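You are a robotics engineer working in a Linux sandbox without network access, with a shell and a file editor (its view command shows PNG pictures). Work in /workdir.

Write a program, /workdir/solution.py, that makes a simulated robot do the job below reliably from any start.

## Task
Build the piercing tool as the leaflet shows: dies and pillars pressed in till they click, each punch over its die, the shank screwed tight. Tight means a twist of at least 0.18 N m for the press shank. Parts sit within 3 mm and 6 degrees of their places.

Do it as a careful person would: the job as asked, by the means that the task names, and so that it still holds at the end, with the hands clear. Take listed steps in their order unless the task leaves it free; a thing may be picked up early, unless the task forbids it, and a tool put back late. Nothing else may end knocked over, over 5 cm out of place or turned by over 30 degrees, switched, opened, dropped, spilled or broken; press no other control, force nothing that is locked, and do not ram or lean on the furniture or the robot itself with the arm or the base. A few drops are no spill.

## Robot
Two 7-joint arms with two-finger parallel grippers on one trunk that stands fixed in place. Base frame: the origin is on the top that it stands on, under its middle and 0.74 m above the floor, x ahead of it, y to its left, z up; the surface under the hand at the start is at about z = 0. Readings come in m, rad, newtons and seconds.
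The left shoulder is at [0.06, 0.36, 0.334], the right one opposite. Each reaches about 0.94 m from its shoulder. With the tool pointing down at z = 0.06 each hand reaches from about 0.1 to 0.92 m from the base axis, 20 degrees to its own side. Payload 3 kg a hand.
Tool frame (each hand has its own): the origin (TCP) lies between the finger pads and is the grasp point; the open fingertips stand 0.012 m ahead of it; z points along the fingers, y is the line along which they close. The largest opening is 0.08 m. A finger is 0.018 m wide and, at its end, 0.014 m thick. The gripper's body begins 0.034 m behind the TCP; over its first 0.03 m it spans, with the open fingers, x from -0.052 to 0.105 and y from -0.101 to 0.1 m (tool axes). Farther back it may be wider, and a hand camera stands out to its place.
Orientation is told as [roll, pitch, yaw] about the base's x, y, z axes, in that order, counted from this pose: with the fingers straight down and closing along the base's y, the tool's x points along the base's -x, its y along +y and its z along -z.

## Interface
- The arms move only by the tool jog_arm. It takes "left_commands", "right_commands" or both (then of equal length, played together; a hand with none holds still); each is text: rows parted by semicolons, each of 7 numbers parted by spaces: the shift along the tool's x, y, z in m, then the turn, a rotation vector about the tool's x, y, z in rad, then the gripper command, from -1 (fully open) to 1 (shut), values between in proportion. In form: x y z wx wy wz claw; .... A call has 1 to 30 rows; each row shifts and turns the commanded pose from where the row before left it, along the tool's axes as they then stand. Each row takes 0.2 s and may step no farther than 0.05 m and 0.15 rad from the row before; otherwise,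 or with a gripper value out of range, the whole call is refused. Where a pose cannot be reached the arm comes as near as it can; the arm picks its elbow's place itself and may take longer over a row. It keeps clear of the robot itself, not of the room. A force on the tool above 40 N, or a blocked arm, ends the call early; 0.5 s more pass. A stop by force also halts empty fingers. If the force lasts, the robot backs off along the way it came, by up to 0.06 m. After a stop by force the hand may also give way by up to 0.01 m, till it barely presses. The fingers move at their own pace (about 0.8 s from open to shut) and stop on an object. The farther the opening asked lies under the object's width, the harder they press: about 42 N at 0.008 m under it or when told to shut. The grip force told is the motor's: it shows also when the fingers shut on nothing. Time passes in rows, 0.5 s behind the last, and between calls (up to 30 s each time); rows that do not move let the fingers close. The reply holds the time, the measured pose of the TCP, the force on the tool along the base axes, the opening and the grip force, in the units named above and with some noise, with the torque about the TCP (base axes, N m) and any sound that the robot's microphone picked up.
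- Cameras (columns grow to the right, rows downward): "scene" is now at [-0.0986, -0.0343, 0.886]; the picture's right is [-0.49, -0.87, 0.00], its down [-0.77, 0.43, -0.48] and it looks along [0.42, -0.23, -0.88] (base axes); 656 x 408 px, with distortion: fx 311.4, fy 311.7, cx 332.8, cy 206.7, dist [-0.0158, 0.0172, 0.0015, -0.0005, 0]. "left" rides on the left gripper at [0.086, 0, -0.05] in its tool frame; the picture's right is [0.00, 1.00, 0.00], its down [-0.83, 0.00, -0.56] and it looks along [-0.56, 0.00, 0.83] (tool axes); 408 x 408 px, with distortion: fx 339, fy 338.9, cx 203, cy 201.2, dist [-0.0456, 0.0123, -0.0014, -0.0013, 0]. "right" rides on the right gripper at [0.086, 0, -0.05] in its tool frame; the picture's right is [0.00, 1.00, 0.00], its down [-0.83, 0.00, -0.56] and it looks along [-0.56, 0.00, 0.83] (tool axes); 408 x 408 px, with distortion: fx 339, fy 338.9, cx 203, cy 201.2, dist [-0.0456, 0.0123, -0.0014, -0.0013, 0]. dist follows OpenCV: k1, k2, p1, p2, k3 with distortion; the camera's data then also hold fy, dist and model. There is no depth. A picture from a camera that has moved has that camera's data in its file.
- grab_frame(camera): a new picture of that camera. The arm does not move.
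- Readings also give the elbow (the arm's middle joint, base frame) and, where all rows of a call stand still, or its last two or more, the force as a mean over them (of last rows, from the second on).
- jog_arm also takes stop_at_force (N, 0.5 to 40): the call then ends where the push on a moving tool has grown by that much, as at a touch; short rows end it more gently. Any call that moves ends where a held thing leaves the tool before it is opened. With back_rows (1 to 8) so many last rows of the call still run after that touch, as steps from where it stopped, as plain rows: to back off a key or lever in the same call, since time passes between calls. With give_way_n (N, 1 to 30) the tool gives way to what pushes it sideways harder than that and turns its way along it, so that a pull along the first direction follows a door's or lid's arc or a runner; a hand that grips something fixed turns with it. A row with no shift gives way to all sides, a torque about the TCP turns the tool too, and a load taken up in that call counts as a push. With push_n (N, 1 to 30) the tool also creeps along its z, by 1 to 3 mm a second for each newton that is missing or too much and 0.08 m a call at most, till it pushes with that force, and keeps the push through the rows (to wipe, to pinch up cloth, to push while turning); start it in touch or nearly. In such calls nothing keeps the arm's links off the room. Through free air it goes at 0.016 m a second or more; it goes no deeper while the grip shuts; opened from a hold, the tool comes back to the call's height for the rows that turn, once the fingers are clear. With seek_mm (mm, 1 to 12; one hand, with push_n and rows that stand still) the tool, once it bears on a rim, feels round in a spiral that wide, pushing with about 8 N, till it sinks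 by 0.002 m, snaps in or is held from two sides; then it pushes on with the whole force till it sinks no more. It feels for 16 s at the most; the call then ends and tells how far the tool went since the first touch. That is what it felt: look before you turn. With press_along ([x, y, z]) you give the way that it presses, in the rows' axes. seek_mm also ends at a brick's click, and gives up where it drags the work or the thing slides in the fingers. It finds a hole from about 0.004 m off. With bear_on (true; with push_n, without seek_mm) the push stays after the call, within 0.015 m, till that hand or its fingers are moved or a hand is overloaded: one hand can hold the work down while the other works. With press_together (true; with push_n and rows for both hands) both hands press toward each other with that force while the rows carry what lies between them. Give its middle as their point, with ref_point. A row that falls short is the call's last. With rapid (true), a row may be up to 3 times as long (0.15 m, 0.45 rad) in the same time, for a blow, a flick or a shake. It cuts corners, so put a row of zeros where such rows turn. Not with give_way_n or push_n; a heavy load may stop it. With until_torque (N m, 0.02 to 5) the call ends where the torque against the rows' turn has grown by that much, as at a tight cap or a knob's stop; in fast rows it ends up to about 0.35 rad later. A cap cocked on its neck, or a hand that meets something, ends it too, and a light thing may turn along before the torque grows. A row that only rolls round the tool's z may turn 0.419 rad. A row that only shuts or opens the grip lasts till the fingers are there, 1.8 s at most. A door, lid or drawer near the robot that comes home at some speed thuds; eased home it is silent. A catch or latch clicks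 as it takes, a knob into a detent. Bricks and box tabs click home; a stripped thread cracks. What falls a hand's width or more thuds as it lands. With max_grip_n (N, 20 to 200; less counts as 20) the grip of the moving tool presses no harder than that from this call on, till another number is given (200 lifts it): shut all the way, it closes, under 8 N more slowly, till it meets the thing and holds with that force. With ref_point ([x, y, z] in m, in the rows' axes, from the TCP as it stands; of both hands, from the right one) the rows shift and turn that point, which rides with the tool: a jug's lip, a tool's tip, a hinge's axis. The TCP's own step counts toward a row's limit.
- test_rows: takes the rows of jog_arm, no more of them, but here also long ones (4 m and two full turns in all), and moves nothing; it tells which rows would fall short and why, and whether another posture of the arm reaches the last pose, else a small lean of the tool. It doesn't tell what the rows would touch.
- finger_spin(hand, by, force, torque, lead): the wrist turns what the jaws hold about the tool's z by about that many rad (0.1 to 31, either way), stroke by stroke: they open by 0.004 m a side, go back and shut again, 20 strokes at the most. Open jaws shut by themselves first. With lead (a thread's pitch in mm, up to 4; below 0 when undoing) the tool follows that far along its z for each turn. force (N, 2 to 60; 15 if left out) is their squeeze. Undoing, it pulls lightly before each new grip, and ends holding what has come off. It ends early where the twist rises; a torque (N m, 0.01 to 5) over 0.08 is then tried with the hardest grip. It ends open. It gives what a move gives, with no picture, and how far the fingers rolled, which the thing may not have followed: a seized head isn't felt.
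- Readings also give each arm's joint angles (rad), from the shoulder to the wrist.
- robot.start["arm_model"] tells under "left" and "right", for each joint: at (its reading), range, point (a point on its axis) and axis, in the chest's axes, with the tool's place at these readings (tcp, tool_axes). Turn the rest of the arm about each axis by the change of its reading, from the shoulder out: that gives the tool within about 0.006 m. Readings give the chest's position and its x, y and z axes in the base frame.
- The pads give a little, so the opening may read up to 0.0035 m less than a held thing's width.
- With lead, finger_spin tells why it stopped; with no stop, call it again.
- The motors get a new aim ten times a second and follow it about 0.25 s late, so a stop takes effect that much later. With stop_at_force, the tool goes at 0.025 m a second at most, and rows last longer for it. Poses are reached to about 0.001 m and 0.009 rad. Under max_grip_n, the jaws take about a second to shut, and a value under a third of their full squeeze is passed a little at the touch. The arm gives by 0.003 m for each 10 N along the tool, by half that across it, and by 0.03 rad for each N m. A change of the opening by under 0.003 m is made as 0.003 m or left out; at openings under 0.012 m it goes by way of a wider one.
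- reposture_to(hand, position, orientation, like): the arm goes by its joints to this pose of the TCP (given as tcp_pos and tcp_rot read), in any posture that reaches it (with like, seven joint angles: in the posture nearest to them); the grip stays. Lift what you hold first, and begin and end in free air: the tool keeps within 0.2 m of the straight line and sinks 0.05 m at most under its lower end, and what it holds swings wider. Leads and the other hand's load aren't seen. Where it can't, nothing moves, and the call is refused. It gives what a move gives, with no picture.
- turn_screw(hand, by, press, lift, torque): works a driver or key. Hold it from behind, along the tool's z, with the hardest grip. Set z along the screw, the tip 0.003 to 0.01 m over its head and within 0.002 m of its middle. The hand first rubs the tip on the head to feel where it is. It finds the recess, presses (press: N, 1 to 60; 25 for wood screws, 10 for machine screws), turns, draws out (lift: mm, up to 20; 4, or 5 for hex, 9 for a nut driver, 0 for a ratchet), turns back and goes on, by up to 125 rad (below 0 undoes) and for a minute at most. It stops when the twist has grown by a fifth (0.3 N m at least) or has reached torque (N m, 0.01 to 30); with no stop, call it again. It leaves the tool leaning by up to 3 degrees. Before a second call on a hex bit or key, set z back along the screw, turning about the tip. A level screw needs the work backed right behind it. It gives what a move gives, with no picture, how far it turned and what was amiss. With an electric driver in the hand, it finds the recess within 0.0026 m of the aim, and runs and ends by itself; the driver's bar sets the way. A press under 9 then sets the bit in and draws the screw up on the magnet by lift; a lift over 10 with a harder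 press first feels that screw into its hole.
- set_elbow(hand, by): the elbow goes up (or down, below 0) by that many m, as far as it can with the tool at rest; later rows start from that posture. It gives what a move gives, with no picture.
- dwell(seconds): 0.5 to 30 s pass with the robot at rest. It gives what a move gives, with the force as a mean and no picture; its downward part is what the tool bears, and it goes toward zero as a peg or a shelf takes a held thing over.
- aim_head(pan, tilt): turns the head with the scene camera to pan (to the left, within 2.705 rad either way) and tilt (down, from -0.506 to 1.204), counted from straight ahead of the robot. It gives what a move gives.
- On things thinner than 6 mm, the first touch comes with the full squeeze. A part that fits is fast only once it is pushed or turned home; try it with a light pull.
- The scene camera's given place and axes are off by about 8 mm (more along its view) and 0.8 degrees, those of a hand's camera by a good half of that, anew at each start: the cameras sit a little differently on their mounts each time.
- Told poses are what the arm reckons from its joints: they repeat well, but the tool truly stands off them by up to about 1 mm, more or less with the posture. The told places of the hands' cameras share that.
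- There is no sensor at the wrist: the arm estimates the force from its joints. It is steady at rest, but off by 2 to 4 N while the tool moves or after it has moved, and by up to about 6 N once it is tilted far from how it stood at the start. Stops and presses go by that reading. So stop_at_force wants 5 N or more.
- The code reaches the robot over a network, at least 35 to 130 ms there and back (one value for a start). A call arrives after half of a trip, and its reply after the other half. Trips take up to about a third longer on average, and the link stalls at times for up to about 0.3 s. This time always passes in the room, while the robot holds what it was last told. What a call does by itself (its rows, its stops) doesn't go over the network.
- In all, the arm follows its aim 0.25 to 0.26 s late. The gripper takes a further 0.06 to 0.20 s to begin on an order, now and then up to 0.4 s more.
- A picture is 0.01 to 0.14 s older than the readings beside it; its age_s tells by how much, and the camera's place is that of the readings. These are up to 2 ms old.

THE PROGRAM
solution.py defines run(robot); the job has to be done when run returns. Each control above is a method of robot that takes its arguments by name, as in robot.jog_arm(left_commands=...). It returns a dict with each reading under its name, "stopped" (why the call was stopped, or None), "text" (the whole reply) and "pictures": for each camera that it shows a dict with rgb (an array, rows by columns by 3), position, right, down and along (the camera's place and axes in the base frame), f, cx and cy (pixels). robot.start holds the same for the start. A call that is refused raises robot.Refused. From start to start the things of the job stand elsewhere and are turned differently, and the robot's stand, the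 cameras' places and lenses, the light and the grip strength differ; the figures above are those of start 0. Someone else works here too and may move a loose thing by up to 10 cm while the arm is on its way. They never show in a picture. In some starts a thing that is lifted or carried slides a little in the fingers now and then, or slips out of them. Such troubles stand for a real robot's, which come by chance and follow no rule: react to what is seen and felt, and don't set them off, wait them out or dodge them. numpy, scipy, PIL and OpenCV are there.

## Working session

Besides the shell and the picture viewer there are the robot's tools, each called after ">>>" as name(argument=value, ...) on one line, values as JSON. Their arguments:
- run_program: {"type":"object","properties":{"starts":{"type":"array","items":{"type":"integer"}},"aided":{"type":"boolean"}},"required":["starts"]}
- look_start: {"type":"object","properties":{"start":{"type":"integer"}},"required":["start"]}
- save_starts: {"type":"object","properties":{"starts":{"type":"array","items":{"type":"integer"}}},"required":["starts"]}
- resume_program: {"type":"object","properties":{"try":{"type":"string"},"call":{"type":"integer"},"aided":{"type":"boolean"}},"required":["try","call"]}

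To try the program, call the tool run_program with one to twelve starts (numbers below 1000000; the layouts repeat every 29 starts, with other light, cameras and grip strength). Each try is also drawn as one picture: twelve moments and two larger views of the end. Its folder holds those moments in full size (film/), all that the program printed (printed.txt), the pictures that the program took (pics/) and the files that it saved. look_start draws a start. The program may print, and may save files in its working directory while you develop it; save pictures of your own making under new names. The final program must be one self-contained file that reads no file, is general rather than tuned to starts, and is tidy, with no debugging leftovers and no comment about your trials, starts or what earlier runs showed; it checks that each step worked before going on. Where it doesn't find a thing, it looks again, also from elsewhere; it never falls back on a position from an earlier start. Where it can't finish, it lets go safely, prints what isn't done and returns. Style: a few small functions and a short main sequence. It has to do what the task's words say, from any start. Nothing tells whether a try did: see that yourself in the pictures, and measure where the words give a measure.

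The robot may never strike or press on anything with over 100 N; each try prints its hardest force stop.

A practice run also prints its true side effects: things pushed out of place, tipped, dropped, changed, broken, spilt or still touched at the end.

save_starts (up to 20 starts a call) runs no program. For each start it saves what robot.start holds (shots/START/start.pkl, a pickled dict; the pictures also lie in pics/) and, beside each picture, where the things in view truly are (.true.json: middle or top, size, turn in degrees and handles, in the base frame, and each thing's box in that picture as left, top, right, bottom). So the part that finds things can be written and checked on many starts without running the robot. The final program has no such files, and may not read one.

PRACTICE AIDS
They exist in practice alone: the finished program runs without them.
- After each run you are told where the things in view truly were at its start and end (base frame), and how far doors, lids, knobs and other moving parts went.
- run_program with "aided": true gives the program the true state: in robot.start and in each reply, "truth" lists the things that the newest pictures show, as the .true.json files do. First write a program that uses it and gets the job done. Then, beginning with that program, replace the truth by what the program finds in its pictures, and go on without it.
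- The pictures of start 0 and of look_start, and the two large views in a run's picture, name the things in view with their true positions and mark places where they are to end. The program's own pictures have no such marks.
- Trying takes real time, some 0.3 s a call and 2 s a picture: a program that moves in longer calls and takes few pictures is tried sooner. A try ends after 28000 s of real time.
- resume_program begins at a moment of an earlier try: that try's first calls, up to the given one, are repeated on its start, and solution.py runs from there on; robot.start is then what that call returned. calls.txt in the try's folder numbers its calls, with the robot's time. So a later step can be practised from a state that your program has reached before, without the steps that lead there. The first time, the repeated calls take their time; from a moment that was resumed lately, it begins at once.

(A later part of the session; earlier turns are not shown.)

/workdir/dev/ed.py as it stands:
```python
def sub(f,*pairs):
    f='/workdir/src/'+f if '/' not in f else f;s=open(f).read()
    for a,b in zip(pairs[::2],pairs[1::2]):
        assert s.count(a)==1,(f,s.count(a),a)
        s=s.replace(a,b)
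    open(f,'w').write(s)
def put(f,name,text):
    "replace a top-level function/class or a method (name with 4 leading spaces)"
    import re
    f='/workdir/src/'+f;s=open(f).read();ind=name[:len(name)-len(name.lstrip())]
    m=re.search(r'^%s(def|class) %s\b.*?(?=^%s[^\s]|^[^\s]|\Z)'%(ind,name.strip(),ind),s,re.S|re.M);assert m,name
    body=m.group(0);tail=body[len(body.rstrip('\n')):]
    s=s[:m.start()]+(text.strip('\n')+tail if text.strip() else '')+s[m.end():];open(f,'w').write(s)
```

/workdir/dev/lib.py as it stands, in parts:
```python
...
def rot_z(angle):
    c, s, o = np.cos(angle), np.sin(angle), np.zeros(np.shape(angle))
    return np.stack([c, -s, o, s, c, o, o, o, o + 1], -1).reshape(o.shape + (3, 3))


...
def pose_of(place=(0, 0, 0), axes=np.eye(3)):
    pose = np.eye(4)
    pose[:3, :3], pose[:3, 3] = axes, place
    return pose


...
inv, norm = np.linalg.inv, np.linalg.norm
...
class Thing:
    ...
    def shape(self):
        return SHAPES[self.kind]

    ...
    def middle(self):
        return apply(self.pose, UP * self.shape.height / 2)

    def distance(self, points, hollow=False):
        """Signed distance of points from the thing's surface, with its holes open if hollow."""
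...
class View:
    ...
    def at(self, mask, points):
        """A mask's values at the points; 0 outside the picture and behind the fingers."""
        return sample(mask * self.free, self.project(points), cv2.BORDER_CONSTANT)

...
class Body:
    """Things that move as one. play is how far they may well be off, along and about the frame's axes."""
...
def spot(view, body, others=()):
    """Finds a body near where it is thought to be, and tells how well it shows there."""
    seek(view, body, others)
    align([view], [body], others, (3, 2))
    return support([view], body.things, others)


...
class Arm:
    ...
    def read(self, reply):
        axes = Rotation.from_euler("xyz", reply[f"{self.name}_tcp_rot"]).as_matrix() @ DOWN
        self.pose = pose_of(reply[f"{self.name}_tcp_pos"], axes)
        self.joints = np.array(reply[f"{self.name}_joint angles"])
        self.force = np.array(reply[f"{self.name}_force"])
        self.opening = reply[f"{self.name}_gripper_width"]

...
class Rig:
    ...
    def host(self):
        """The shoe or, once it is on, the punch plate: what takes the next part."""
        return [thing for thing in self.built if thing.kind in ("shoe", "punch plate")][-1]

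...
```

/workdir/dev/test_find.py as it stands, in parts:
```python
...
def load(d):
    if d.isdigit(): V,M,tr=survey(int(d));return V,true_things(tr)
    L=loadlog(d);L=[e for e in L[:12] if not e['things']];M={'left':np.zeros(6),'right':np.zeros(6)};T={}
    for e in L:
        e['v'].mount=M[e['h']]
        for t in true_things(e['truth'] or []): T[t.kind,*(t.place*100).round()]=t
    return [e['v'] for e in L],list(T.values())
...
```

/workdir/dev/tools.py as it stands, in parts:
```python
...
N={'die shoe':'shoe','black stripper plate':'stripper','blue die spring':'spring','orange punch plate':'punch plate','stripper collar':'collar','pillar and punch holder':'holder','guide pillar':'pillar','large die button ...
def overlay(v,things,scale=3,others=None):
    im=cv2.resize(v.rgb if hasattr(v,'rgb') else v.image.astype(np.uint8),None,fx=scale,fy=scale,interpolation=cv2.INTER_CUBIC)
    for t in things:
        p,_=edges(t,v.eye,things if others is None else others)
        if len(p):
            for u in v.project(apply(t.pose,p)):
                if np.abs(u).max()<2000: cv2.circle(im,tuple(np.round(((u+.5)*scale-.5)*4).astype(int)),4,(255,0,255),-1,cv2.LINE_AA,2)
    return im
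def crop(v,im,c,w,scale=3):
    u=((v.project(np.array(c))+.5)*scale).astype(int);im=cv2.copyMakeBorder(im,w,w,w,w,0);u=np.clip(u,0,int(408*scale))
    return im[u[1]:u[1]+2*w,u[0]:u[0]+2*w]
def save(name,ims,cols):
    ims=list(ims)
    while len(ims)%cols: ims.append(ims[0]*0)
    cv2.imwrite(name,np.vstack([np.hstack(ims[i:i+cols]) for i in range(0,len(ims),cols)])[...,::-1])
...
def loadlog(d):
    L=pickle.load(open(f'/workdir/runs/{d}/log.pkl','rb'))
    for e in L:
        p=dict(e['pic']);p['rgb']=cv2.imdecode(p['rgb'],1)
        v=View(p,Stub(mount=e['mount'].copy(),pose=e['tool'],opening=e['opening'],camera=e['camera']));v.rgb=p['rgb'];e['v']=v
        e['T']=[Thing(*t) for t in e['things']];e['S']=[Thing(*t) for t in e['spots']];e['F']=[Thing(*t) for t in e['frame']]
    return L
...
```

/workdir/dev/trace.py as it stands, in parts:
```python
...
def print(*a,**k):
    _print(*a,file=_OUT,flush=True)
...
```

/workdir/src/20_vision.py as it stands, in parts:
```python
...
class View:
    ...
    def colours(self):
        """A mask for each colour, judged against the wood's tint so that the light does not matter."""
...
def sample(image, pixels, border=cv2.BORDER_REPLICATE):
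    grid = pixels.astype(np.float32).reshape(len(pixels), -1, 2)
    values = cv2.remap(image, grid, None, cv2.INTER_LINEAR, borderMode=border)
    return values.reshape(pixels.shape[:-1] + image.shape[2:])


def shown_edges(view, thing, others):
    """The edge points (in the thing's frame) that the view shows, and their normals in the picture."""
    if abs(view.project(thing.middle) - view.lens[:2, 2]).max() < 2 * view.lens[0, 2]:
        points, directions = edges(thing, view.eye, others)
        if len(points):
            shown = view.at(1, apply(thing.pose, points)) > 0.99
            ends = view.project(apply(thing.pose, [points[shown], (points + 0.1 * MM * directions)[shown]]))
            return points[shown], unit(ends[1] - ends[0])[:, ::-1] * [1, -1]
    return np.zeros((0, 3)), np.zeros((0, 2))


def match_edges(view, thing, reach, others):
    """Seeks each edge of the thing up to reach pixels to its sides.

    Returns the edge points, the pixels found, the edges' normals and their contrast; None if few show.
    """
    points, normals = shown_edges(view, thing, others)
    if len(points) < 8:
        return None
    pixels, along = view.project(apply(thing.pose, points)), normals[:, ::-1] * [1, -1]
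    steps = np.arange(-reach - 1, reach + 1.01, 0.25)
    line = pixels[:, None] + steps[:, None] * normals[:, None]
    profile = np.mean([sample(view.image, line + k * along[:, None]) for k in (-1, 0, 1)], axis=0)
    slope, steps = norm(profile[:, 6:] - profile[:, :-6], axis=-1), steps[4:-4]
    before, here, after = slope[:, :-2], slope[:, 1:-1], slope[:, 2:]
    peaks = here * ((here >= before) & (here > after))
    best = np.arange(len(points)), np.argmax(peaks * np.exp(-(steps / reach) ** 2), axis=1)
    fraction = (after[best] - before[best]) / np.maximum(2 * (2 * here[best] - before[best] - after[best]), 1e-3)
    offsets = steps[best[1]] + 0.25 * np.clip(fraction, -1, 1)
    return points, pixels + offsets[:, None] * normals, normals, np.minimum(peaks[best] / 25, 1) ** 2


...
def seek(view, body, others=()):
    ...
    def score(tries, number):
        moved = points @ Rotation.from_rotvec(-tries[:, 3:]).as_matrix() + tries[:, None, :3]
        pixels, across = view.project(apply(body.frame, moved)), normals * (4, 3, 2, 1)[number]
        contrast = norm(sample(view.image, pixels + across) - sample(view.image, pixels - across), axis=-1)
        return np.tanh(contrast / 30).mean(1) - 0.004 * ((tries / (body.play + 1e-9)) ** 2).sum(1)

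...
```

>>> run_program(starts=[30,37,52], aided=true)

```text
start 30: the program ran to its end; ended at 669 s after 382 calls; force stops 0; side effects: none; picture: runs/021_start30/film.png
truly, at the start (base frame, m): die shoe middle [0.425, 0.178, 0.01], turned -51.0 degrees; stripper collar middle [0.341, 0.291, 0.006], turned -21.0 degrees; blue die spring middle [0.394, 0.462, 0.014], turned 97.0 degrees; stripper collar middle [0.325, 0.08, 0.006], turned 162.0 degrees; blue die spring middle [0.323, 0.341, 0.014], turned 40.0 degrees; large piercing punch middle [0.292, 0.387, 0.031], turned 126.0 degrees; small piercing punch middle [0.536, 0.237, 0.031], turned 177.0 degrees; black stripper plate middle [0.103, 0.159, 0.005], turned 38.0 degrees; orange punch plate middle [0.232, 0.038, 0.018], turned -6.0 degrees; guide pillar middle [0.558, 0.401, 0.052], turned -128.0 degrees; guide pillar middle [0.526, 0.36, 0.052], turned -128.0 degrees; large die button middle [0.359, 0.374, 0.01], turned -101.0 degrees; small die button middle [0.411, 0.357, 0.01], turned 166.0 degrees; press shank middle [0.576, 0.564, 0.018], turned 161.0 degrees; piercing tool leaflet middle [0.538, -0.045, 0.133], turned -133.0 degrees; pillar and punch holder middle [0.51, 0.34, 0.012], turned -128.0 degrees
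truly, at the end (base frame, m): die shoe middle [0.425, 0.178, 0.01], turned -51.0 degrees; stripper collar middle [0.303, 0.227, 0.006], turned -25.0 degrees; blue die spring middle [0.479, 0.553, 0.013], turned -85.0 degrees; stripper collar middle [0.325, 0.08, 0.006], turned 162.0 degrees; blue die spring middle [0.404, 0.313, 0.014], turned 48.0 degrees; large piercing punch middle [0.373, 0.285, 0.009], turned 42.0 degrees; small piercing punch middle [0.438, 0.371, 0.006], turned 141.0 degrees; black stripper plate middle [0.103, 0.159, 0.005], turned 38.0 degrees; orange punch plate middle [0.255, 0.026, 0.018], turned -45.0 degrees; guide pillar middle [0.58, 0.192, 0.008], turned 76.0 degrees; guide pillar middle [0.508, 0.611, 0.008], turned 164.0 degrees; large die button middle [0.231, 0.258, 0.01], turned -8.0 degrees; small die button middle [0.242, -0.081, 0.009], turned -173.0 degrees; press shank middle [0.424, 0.522, 0.018], turned 119.0 degrees; piercing tool leaflet middle [0.538, -0.045, 0.133], turned -133.0 degrees

start 37: the program ran to its end; ended at 709 s after 411 calls; force stops 0; side effects: pt pillar was dropped, not set down; pt stripper was dropped, not set down; pt plate was dropped, not set down; picture: runs/021_start37/film.png
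truly, at the start (base frame, m): die shoe middle [0.406, -0.17, 0.01], turned -144.0 degrees; stripper collar middle [0.576, -0.432, 0.006], turned 130.0 degrees; blue die spring middle [0.241, -0.234, 0.014], turned -25.0 degrees; blue die spring middle [0.296, -0.276, 0.014], turned -84.0 degrees; large piercing punch middle [0.171, -0.188, 0.031], turned 41.0 degrees; small piercing punch middle [0.35, -0.095, 0.031], turned -131.0 degrees; black stripper plate middle [0.387, -0.417, 0.005], turned 33.0 degrees; orange punch plate middle [0.513, -0.276, 0.018], turned -143.0 degrees; guide pillar middle [0.158, 0.007, 0.052], turned -64.0 degrees; guide pillar middle [0.181, -0.039, 0.052], turned -64.0 degrees; large die button middle [0.214, 0.059, 0.01], turned 45.0 degrees; press shank middle [0.321, -0.045, 0.018], turned -43.0 degrees; piercing tool leaflet middle [0.56, -0.021, 0.133], turned -41.0 degrees
truly, at the end (base frame, m): die shoe middle [0.406, -0.17, 0.01], turned -144.0 degrees; blue die spring middle [0.255, -0.283, 0.013], turned 69.0 degrees; stripper collar middle [0.282, -0.469, 0.006], turned -26.0 degrees; large piercing punch middle [0.303, -0.16, 0.009], turned 147.0 degrees; small piercing punch middle [0.372, -0.291, 0.006], turned -80.0 degrees; black stripper plate middle [0.404, -0.399, 0.005], turned -180.0 degrees; orange punch plate middle [0.525, -0.288, 0.018], turned -132.0 degrees; guide pillar middle [0.294, -0.32, 0.008], turned 90.0 degrees; guide pillar middle [0.289, -0.036, 0.008], turned -12.0 degrees; large die button middle [0.278, 0.129, 0.012], turned -75.0 degrees; small die button middle [0.265, -0.363, 0.01], turned -55.0 degrees; press shank middle [0.321, -0.045, 0.018], turned -43.0 degrees; piercing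 tool leaflet middle [0.56, -0.021, 0.133], turned -41.0 degrees; pillar and punch holder middle [0.189, -0.065, 0.012], turned -65.0 degrees

start 52: the program ran to its end; ended at 687 s after 401 calls; force stops 0; side effects: none; picture: runs/021_start52/film.png
truly, at the start (base frame, m): die shoe middle [0.403, 0.186, 0.01], turned -31.0 degrees; stripper collar middle [0.309, -0.09, 0.006], turned -130.0 degrees; blue die spring middle [0.236, 0.19, 0.014], turned 179.0 degrees; stripper collar middle [0.201, 0.281, 0.006], turned -115.0 degrees; blue die spring middle [0.267, 0.326, 0.014], turned 84.0 degrees; large piercing punch middle [0.498, 0.478, 0.031], turned -100.0 degrees; small piercing punch middle [0.346, 0.48, 0.031], turned -121.0 degrees; black stripper plate middle [0.163, 0.104, 0.005], turned -123.0 degrees; orange punch plate middle [0.298, 0.042, 0.018], turned 29.0 degrees; guide pillar middle [0.558, 0.444, 0.052], turned -133.0 degrees; guide pillar middle [0.522, 0.406, 0.052], turned -133.0 degrees; large die button middle [0.295, 0.162, 0.01], turned -177.0 degrees; small die button middle [0.587, 0.217, 0.01], turned -61.0 degrees; press shank middle [0.667, 0.321, 0.018], turned 151.0 degrees; piercing tool leaflet middle [0.62, 0.038, 0.133], turned -135.0 degrees; pillar and punch holder middle [0.505, 0.387, 0.012], turned -133.0 degrees
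truly, at the end (base frame, m): die shoe middle [0.403, 0.186, 0.01], turned -31.0 degrees; stripper collar middle [0.309, -0.09, 0.006], turned -130.0 degrees; blue die spring middle [0.233, 0.267, 0.014], turned -59.0 degrees; stripper collar middle [0.472, -0.167, 0.006], turned 64.0 degrees; blue die spring middle [0.249, 0.314, 0.014], turned 101.0 degrees; large piercing punch middle [0.399, 0.36, 0.009], turned -14.0 degrees; small piercing punch middle [0.167, 0.437, 0.006], turned -68.0 degrees; black stripper plate middle [0.16, 0.12, 0.005], turned -135.0 degrees; orange punch plate middle [0.279, 0.041, 0.018], turned 45.0 degrees; guide pillar middle [0.178, 0.002, 0.008], turned -164.0 degrees; guide pillar middle [0.53, 0.286, 0.008], turned -118.0 degrees; large die button middle [0.561, 0.212, 0.012], turned -97.0 degrees; small die button middle [0.357, 0.405, 0.013], turned 50.0 degrees; press shank middle [0.618, 0.271, 0.018], turned -171.0 degrees; piercing tool leaflet middle [0.62, 0.038, 0.133], turned -135.0 degrees
```

```bash
cd /workdir
cat > tmp/a1.py <<'EOF'
import sys,re;sys.path[:0]=['dev']
from tools import *
for d in ('021_start30','021_start37','021_start52'):
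    L=pickle.load(open(f'runs/{d}/log.pkl','rb'));txt=open(f'runs/{d}/trace.txt').read()
    print(d,re.findall(r'skip.*|ALL.*',txt))
    for k,p,n in re.findall(r'DROP (.*?) \[(.*?)\] view (\d+)',txt):
        p=np.array(p.split(),float)/1e3;n=int(n);out=[]
        for i in (n,n+1,len(L)-1):
            c=[t for j in ([i] if i<len(L)-1 else range(len(L)-12,len(L))) for t in L[j]['truth'] if N.get(t['name'])==k]
            t=min(c,key=lambda t:norm(np.array(t['centre'][:2])-p[:2])) if c else None
            out.append(t and ('%3.0fmm z%.0f tilt%3d yaw%4d'%(norm(np.array(t['centre'][:2])-p[:2])*1e3,t['centre'][2]*1e3,t['tilt'],t['yaw'])))
        print('  %-12s v%d'%(k,n),*out,sep=' | ')
EOF
python3 tmp/a1.py
```

```text
021_start30 ['ALL view 56']
  large die    v14 |  20mm z10 tilt  0 yaw  -8 |  20mm z10 tilt  0 yaw  -8 |  20mm z10 tilt  0 yaw  -8
  small die    v18 |   2mm z9 tilt 90 yaw-173 |   2mm z9 tilt 90 yaw-173 |   2mm z9 tilt 90 yaw-173
  pillar       v22 |  90mm z8 tilt 90 yaw  76 |  90mm z8 tilt 90 yaw  76 |  90mm z8 tilt 90 yaw  76
  pillar       v26 |  95mm z8 tilt 90 yaw 164 |  95mm z8 tilt 90 yaw 164 |  95mm z8 tilt 90 yaw 164
  collar       v30 |  71mm z6 tilt180 yaw -25 |  71mm z6 tilt180 yaw -25 |  71mm z6 tilt180 yaw -25
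  spring       v34 |  45mm z14 tilt  0 yaw  48 |  45mm z14 tilt  0 yaw  48 |  45mm z14 tilt  0 yaw  48
  spring       v38 | 127mm z14 tilt  0 yaw  48 | 127mm z14 tilt  0 yaw  48 | 127mm z14 tilt  0 yaw  48
  large punch  v42 | 127mm z9 tilt 87 yaw  42 | 127mm z9 tilt 87 yaw  42 | 127mm z9 tilt 87 yaw  42
  small punch  v46 | 166mm z6 tilt 86 yaw 141 | 166mm z6 tilt 86 yaw 141 | 166mm z6 tilt 86 yaw 141
  shank        v50 |  64mm z18 tilt  0 yaw 119 |  64mm z18 tilt  0 yaw 119 |  64mm z18 tilt  0 yaw 119
  punch plate  v54 |  21mm z18 tilt  0 yaw -45 |  21mm z18 tilt  0 yaw -45 |  21mm z18 tilt  0 yaw -45
021_start37 ['skip the fingers missed the shank', 'ALL view 58']
  large die    v14 |  39mm z12 tilt 90 yaw -75 |  39mm z12 tilt 90 yaw -75 |  39mm z12 tilt 90 yaw -75
  small die    v18 | None |  15mm z10 tilt  0 yaw -55 |  15mm z10 tilt  0 yaw -55
  pillar       v22 |  66mm z8 tilt 90 yaw  90 |  66mm z8 tilt 90 yaw  90 |  66mm z8 tilt 90 yaw  90
  pillar       v26 |  76mm z8 tilt 90 yaw -12 |  76mm z8 tilt 90 yaw -12 |  77mm z8 tilt 90 yaw -12
  collar       v30 |  65mm z6 tilt180 yaw  32 |  65mm z6 tilt180 yaw  32 |  65mm z6 tilt180 yaw  32
  spring       v34 |  55mm z13 tilt 90 yaw 171 |  55mm z13 tilt 90 yaw 171 |  55mm z13 tilt 90 yaw 171
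  spring       v38 |  46mm z13 tilt 90 yaw  69 |  46mm z13 tilt 90 yaw  69 |  46mm z13 tilt 90 yaw  69
  large punch  v42 | 148mm z9 tilt 87 yaw 147 | 148mm z9 tilt 87 yaw 147 | 148mm z9 tilt 87 yaw 147
  small punch  v46 | 230mm z6 tilt 86 yaw -80 | 230mm z6 tilt 86 yaw -80 | 230mm z6 tilt 86 yaw -80
  stripper     v52 |   4mm z5 tilt  0 yaw-180 |   4mm z5 tilt  0 yaw-180 |   4mm z5 tilt  0 yaw-180
  punch plate  v56 |   9mm z18 tilt  0 yaw-132 |   9mm z18 tilt  0 yaw-132 |   9mm z18 tilt  0 yaw-132
021_start52 ['ALL view 60']
  large die    v14 |  44mm z12 tilt 90 yaw  85 |  44mm z12 tilt 90 yaw  85 |  50mm z12 tilt 90 yaw -97
  small die    v18 | None |   6mm z13 tilt 40 yaw  50 |   6mm z13 tilt 40 yaw  50
  pillar       v22 |  85mm z8 tilt 90 yaw-164 |  85mm z8 tilt 90 yaw-164 |  85mm z8 tilt 90 yaw-164
  pillar       v26 |  84mm z8 tilt 90 yaw-118 |  84mm z8 tilt 90 yaw-118 |  84mm z8 tilt 90 yaw-118
  collar       v30 |  87mm z6 tilt  0 yaw-130 |  87mm z6 tilt  0 yaw-130 |  87mm z6 tilt  0 yaw-130
  spring       v34 |  32mm z14 tilt  0 yaw 101 |  32mm z14 tilt  0 yaw 101 |  32mm z14 tilt  0 yaw 101
  spring       v38 |  28mm z14 tilt  0 yaw -59 |  28mm z14 tilt  0 yaw -59 |  28mm z14 tilt  0 yaw -59
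  large punch  v42 | 165mm z9 tilt 87 yaw -14 | 165mm z9 tilt 87 yaw -14 | 165mm z9 tilt 87 yaw -14
  small punch  v46 | 174mm z6 tilt 86 yaw -68 | 174mm z6 tilt 86 yaw -68 | 174mm z6 tilt 86 yaw -68
  shank        v50 |  52mm z18 tilt  0 yaw-171 |  52mm z18 tilt  0 yaw-171 |  52mm z18 tilt  0 yaw-171
  stripper     v54 |   0mm z5 tilt  0 yaw-135 |   0mm z5 tilt  0 yaw-135 |   0mm z5 tilt  0 yaw-135
  punch plate  v58 |   1mm z18 tilt  0 yaw  45 |   1mm z18 tilt  0 yaw  45 |   1mm z18 tilt  0 yaw  45
```

```bash
cd /workdir && cat > tmp/a2.py <<'EOF'
import sys,re;sys.path[:0]=['dev']
from tools import *
ims=[]
for d,items in (('021_start30',[(19,'small die'),(23,'pillar'),(43,'large punch'),(47,'small punch')]),('021_start37',[(15,'large die'),(27,'pillar'),(35,'spring'),(43,'large punch')]),('021_start52',[(15,'large die'),(19,'small die'),(23,'pillar'),(47,'small punch')])):
    L=loadlog(d)
    for i,k in items:
        e=L[i];t=max([t for t in e['truth'] if N.get(t['name'])==k],key=lambda t:t['tilt'])
        ims.append(crop(e['v'],overlay(e['v'],[],3),t['centre'],150))
save('tmp/o.png',ims,4)
EOF
python3 tmp/a2.py
```

```text
(no output)
```

View /workdir/tmp/o.png

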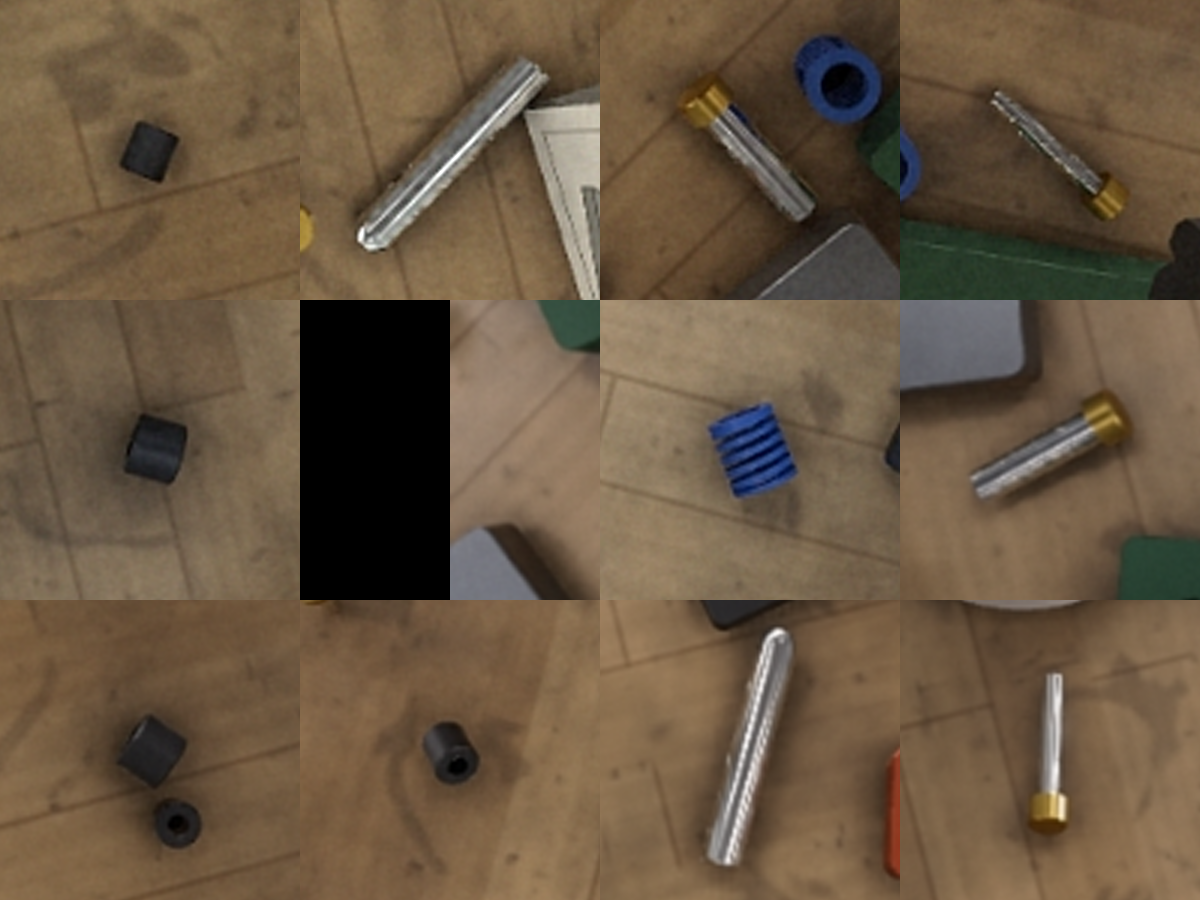

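```bash
cd /workdir && awk '/^== pillar 52/{f=1} /^== collar -52/{f=0} f' runs/020_start13/trace.txt | sed -e 's/  */ /g' | cut -c1-170 | head -60; python3 - <<'EOF'
import sys;sys.path[:0]=['dev']
from tools import *
L=loadlog('020_start13')
for i in range(49,58): print(i,L[i]['call'],[(t['centre'],t['tilt'],t['yaw']) for t in L[i]['truth'] if 'guide' in t['name']])
EOF
```

```text
== pillar 52 call 375 cpu71
 #376 jog l t626 [-414.5 584.1 520.9] F [ 0.5 0. -1.2] w25.6 sl0.28 
 #377 jog r t627 [277. 384.8 134.7] F [ 0.1 0.5 -1.1] w0.0 sl0.39 
 take left pillar [564.8 408.8 5. ] slant -0.50 cost 2.8+2.5
 #378 jog l t630 [-414.5 584.1 520.9] F [ 0.4 -0.2 -1.2] w29.6 sl0.28 
 #379 rep r t633 [ 841.4 -170.1 463.1] F [ 0.4 1.4 -2.1] w0.0 sl0.34 
 #380 rep r t635 [ 720.6 -646.8 500.4] F [ 0.7 2.2 -3.3] w0.0 sl0.61 
 #381 rep r t638 [ 338.5 -914.2 531.4] F [ 1.5 0.3 -2.8] w0.0 sl0.85 
 #382 rep r t640 [-227.1 -797.8 520.2] F [-0.1 1. 0.7] w0.0 sl0.81 
 #383 rep l t643 [151.3 892.3 352.6] F [-0.3 0.3 -0.3] w29.6 sl1.13 
 #384 rep l t646 [563.9 408.8 208.6] F [-0.8 -0.5 -1.9] w29.6 sl0.94 
 spot v50 pillar 0.61 [ 0.5 -0.4 0. 0. 0. 0. ]
 #387 jog l t650 [563.8 409.2 126. ] F [ 0.5 -1.2 -2. ] w29.6 sl0.91 
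 spot v51 pillar 0.50 [-0.5 0.2 0. 0. 0. 0. ]
 #390 jog l t653 [565.4 409.4 92.5] F [ 0.1 0.5 -0.4] w29.6 sl0.92 
 #391 jog l t654 [565.4 409.3 92.5] F [0.4 0.7 0.1] w15.2 sl0.92 
 #392 jog l t656 [564.6 408.8 116.3] F [ 0.4 -0.4 -3.4] w15.2 foot [564.4 408. 28.8] sl0.91 
 #393 jog l t658 [565.4 408.9 209.9] F [ 0.6 -0.6 -3.2] w15.2 foot [565.2 408.2 122.4] sl0.95 
 #394 rep l t661 [371.6 418.1 361.7] F [ 1.1 0.1 -2.5] w15.2 foot [378.9 450.4 280.7] sl0.53 
 #395 rep l t663 [225. 294.5 208.7] F [ 1.9 0.3 -1.6] w15.2 foot [224.8 294.7 121.2] sl0.10 
 spot v52 pillar 0.47 [ 0.1 -0.3 -0. 5.3 -8.7 0. ]
 spot v52 pillar 0.55 [ 3.3 -0.5 -1.5 3.5 -55.1 0. ]
 spot v52 pillar 0.50 [ -4.7 0. 2.2 1.8 -69.5 0. ]
 spot v52 shoe 0.22 [ 2.8 -0.8 0. 0. 0. 0.6]
 >> follow_tool #397
 #398 rep l t667 [334.6 336.8 394.9] F [ 1.5 0.3 -2.7] w15.2 foot [329. 394.4 329.2] sl0.48 
 #399 rep l t669 [288.5 319.3 308.6] F [ 2.6 -1.4 -2.6] w15.2 foot [221.4 358.3 268.2] sl0.38 
 spot v53 shoe 0.41 [-1.7 -0.2 0. 0. 0. 0.6]
!! #401 the shoe is not where it was
pillar: the shoe is not where it was
 #402 jog l t672 [288.3 319.4 308.8] F [ 2.7 -1.1 -2.5] w15.2 foot [221.1 358.3 268.4] sl0.38 
 >> set_down #402
 #403 rep l t678 [479.9 521.4 208.7] F [-0.7 -1.9 -2.5] w15.2 foot [480. 520.8 121.2] sl0.75 
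 spot v54 pillar 0.41 [ -1.1 -0.2 -0.8 2.8 -13.9 0. ]
 spot v54 pillar 0.41 [ -0.5 -0.3 -1.2 2.5 -25.5 -0. ]
 spot v54 pillar 0.52 [ 0.1 -0.2 0.8 4.2 -46.1 0. ]
 #406 jog l t684 [480.7 520.6 94.2] F [-0.6 0.3 -0.8] w15.2 foot [480.3 519.7 5.9] sl0.70 
 #407 jog l t686 [481.1 521.2 88.1] F [0.4 0.3 0.9] w15.2 foot [480.7 520.3 -0.2] sl0.71 
 #408 jog l t687 [481.1 521.2 88.1] F [0.4 0.2 1.2] w24.4 foot [480.7 520.3 -0.2] sl0.71 
 #409 jog l t689 [480.6 521.4 107.8] F [-0.2 0.2 -1. ] w24.4 sl0.70 
 #410 jog l t690 [480.3 521.3 145.1] F [-1. 0.6 -0.9] w24.4 sl0.70 
 #411 jog r t692 [-228.2 -798.5 521.1] F [1.5 1.5 0.9] w0.0 sl0.81 
 take left pillar [480. 520. 0.] slant -0.50 cost 2.6+2.6
 #412 jog l t694 [480.5 521.3 145. ] F [-0.9 0.4 -0.8] w30.4 sl0.70 
 #413 rep l t696 [480.1 520. 209.7] F [ 1. -1.2 -1.6] w30.4 sl0.42 
 spot v55 pillar 0.61 [-1.1 -0.7 0. 0. 0. 0. ]
 #416 jog l t700 [480.9 520.9 121. ] F [ 0.4 -1.3 -0.2] w30.4 sl0.42 
 spot v56 pillar 0.53 [-1.1 0.4 0. 0. 0. 0. ]
 #419 jog l t703 [481.9 521.1 87. ] F [ 1.7 -0.6 0.4] w30.4 sl0.40 
 #420 jog l t704 [482. 521. 86.9] F [ 2. -0.6 0.4] w15.4 sl0.40 
 #421 jog l t706 [482.1 520.9 110.7] F [ 1.4 -0.3 -3.5] w15.4 foot [482.2 520.8 23.8] sl0.41 
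 #422 jog l t708 [482.5 520.8 209.2] F [ 0.9 -0.2 -2.5] w15.4 foot [482.6 520.7 122.3] sl0.42 
 #423 rep l t710 [362.4 419.6 306. ] F [ 1.6 -0.1 -2.3] w15.4 foot [368.6 433.4 220.4] sl0.50 
 #424 rep l t712 [226.2 296. 208.8] F [ 2.6 -1.1 -1.5] w15.4 foot [226.1 295.4 121.9] sl0.10 
 spot v57 pillar 0.61 [ -0.5 -0.2 0.4 6.1 -12.1 0. ]
 spot v57 pillar 0.59 [ 0.5 -0.2 -0.1 6.3 -28.3 0. ]
 spot v57 pillar 0.60 [ 0.7 -0.2 -0.2 7.1 -31.4 0. ]
 spot v57 shoe 0.46 [ 0.7 -0.4 0.2 0. -0. 2.8]
 #427 jog l t718 [226.5 295.6 126. ] F [ 2.1 -1. -1.2] w15.4 foot [227.1 294.6 39.1] sl0.03 
 spot v58 pillar 0.49 [ -0.5 -0.4 0.2 0.9 -11.9 0. ]
49 359 [([0.564, 0.409, 0.052], 0, -135.0), ([0.278, 0.385, 0.086], 0, -42.0)]
50 386 [([0.564, 0.409, 0.052], 0, -135.0), ([0.277, 0.385, 0.051], 0, -42.0)]
51 389 [([0.564, 0.409, 0.052], 0, -135.0), ([0.277, 0.385, 0.051], 0, -42.0)]
52 397 [([0.224, 0.295, 0.169], 1, 165.0), ([0.277, 0.385, 0.051], 0, -42.0)]
53 401 [([0.257, 0.337, 0.289], 63, -60.0), ([0.277, 0.385, 0.051], 0, -42.0)]
54 405 [([0.479, 0.519, 0.168], 2, -119.0), ([0.277, 0.385, 0.051], 0, -42.0)]
55 415 [([0.481, 0.521, 0.047], 0, -119.0), ([0.277, 0.385, 0.051], 0, -42.0)]
56 418 [([0.481, 0.521, 0.047], 0, -119.0), ([0.277, 0.385, 0.051], 0, -42.0)]
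57 426 [([0.225, 0.297, 0.169], 0, -164.0), ([0.277, 0.385, 0.051], 0, -42.0)]
```

```bash
cd /workdir
cat > dev/bench_spot.py <<'EOF'
"support of true things and of absent ones, in logged close views"
from tools import *
from collections import defaultdict
RUNS=['020_start47','020_start13','020_start25','020_start28','018_start37','018_start30','019_start27','019_start6']
dice=np.random.default_rng(1);pos=defaultdict(list);neg=defaultdict(list)
for d in RUNS[int(sys.argv[1])::2]:
    L=loadlog(d)
    for i,e in enumerate(L):
        if not e['S']: continue
        v=e['v'];T=e['T'];built=[T[j] for j in e['built']];s=e['S'][-1];others=e['F']+T
        if e['load']:
            if len(built)==0 or s.kind==e['load'][0] or i%2: continue
            held=Thing(e['load'][0],e['tool']@e['load'][1]);host=[t for t in built if t.kind in('shoe','punch plate')][-1]
            things=built if host.kind=='shoe' else [host];play=[.004,.004,.0005,0,0,.024];key='host '+host.kind;others=others+[held]
        else:
            t=min((t for t in T if t.kind==s.kind),key=lambda t:norm(t.place-s.place))
            if t in built: continue
            if not any(N.get(x['name'])==t.kind and norm(np.array(x['centre'])-s.middle)<.004 for x in e['truth']): continue
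            things=[t];play=[.005,.005,0,0,0,0 if t.shape.round else .04];key=t.kind
        P=[t.pose for t in things]
        pos[key].append((spot(v,Body(things,play),others),d[9:]+':%d'%i))
        for _ in range(10):
            sh=pose_of(rot_z(dice.uniform(0,7))[:,0]*.05)
            for t,p in zip(things,P): t.pose=sh@p
            if v.at(1,things[0].middle[None])>.9 and min(o.distance(things[0].middle) for o in others if o not in things)>.02:
                neg[key].append((spot(v,Body(things,play),others),d[9:]+':%d'%i));break
pickle.dump((dict(pos),dict(neg)),open(f'/workdir/tmp/bs{sys.argv[1]}.pkl','wb'))
EOF
cat > dev/bench_spot.sh <<'EOF'
cd /workdir; cat src/*.py > dev/lib.py; export OMP_NUM_THREADS=1 OPENBLAS_NUM_THREADS=1
python3 dev/bench_spot.py 0 & python3 dev/bench_spot.py 1; wait
python3 - <<'E'
import pickle,numpy as np
a,b=[pickle.load(open(f'/workdir/tmp/bs{i}.pkl','rb')) for i in(0,1)]
for k in sorted(set(a[0])|set(b[0])):
    p=sorted(a[0].get(k,[])+b[0].get(k,[]));n=sorted(a[1].get(k,[])+b[1].get(k,[]))
    print('%-17s n%3d pos'%(k,len(p)),*['%.2f(%s)'%x for x in p[:2]],'med %.2f'%p[len(p)//2][0],'| neg med %.2f'%n[len(n)//2][0],*['%.2f(%s)'%x for x in n[-2:]])
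E
EOF
time sh dev/bench_spot.sh
```

```text
collar            n 28 pos 0.52(30:41) 0.53(27:37) med 0.61 | neg med 0.07 0.45(37:44) 0.46(30:41)
host punch plate  n 16 pos 0.53(28:84) 0.56(30:80) med 0.67 | neg med 0.09 0.14(30:70) 0.16(30:80)
host shoe         n 46 pos 0.35(37:56) 0.37(13:34) med 0.62 | neg med 0.09 0.28(37:20) 0.35(25:20)
large die         n 15 pos 0.17(47:18) 0.62(13:19) med 0.74 | neg med 0.03 0.15(37:19) 0.27(30:18)
large punch       n 12 pos 0.36(37:68) 0.46(13:85) med 0.57 | neg med 0.09 0.15(28:70) 0.19(27:73)
pillar            n 32 pos 0.35(6:26) 0.42(27:31) med 0.57 | neg med 0.13 0.29(25:35) 0.31(6:26)
punch plate       n 12 pos 0.60(37:63) 0.61(13:80) med 0.67 | neg med 0.10 0.17(30:63) 0.26(13:81)
shank             n 16 pos 0.41(37:79) 0.48(27:82) med 0.63 | neg med 0.08 0.15(37:79) 0.21(30:87)
small die         n 14 pos 0.64(25:23) 0.67(13:23) med 0.74 | neg med 0.03 0.11(28:28) 0.11(28:29)
small punch       n 12 pos 0.40(30:73) 0.46(30:72) med 0.66 | neg med 0.09 0.16(28:75) 0.19(28:74)
spring            n 24 pos 0.43(37:62) 0.46(37:54) med 0.59 | neg med 0.06 0.21(28:57) 0.22(13:76)
stripper          n 12 pos 0.43(30:53) 0.45(30:49) med 0.55 | neg med 0.10 0.11(27:52) 0.13(30:49)
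real	1m12.379s
user	1m56.841s
sys	0m8.959s
```

```bash
cd /workdir/dev && python3 - <<'EOF'
from ed import *
sub('20_vision.py','''    slope, steps = norm(profile[:, 6:] - profile[:, :-6], axis=-1), steps[4:-4]
''','''    slope, steps = norm(profile[:, 6:] - profile[:, :-6], axis=-1), steps[4:-4]
''','''np.minimum(peaks[best] / 25, 1) ** 2''','''np.minimum(peaks[best] / plain(profile.mean(1)), 1) ** 2''',
'''        contrast = norm(sample(view.image, pixels + across) - sample(view.image, pixels - across), axis=-1)
        return np.tanh(contrast / 30).mean(1) - 0.004''','''        one, other = sample(view.image, pixels + across), sample(view.image, pixels - across)
        return np.tanh(norm(one - other, axis=-1) / plain((one + other) / 2) / 1.2).mean(1) - 0.004''',
'''def shown_edges(''','''def plain(colours):
    """The contrast from which an edge between such colours is plain: less in the shade."""
    return 4 + 0.2 * colours.mean(-1)


def shown_edges(''')
EOF
time sh bench_spot.sh
```

```text
collar            n 28 pos 0.60(28:47) 0.61(25:49) med 0.68 | neg med 0.07 0.46(37:44) 0.51(28:40)
host punch plate  n 16 pos 0.54(28:84) 0.59(27:88) med 0.69 | neg med 0.12 0.17(13:86) 0.18(30:70)
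host shoe         n 46 pos 0.46(30:52) 0.47(27:54) med 0.66 | neg med 0.12 0.32(37:20) 0.40(25:20)
large die         n 15 pos 0.63(47:18) 0.72(13:19) med 0.79 | neg med 0.05 0.36(30:18) 0.50(37:19)
large punch       n 12 pos 0.52(37:68) 0.55(13:85) med 0.68 | neg med 0.11 0.18(27:73) 0.22(37:72)
pillar            n 32 pos 0.43(13:47) 0.45(6:26) med 0.60 | neg med 0.15 0.30(13:50) 0.31(6:26)
punch plate       n 12 pos 0.67(37:63) 0.69(13:80) med 0.74 | neg med 0.16 0.26(30:63) 0.26(13:81)
shank             n 16 pos 0.48(27:82) 0.48(37:79) med 0.64 | neg med 0.09 0.18(37:88) 0.23(30:87)
small die         n 14 pos 0.68(25:23) 0.76(13:23) med 0.84 | neg med 0.10 0.16(28:28) 0.17(25:23)
small punch       n 12 pos 0.51(27:78) 0.54(30:72) med 0.71 | neg med 0.11 0.19(28:74) 0.22(28:75)
spring            n 24 pos 0.53(13:77) 0.53(37:54) med 0.67 | neg med 0.10 0.22(28:57) 0.26(30:57)
stripper          n 12 pos 0.63(30:53) 0.65(37:52) med 0.68 | neg med 0.13 0.24(27:52) 0.26(27:53)
real	1m10.994s
user	1m51.979s
sys	0m8.810s
```

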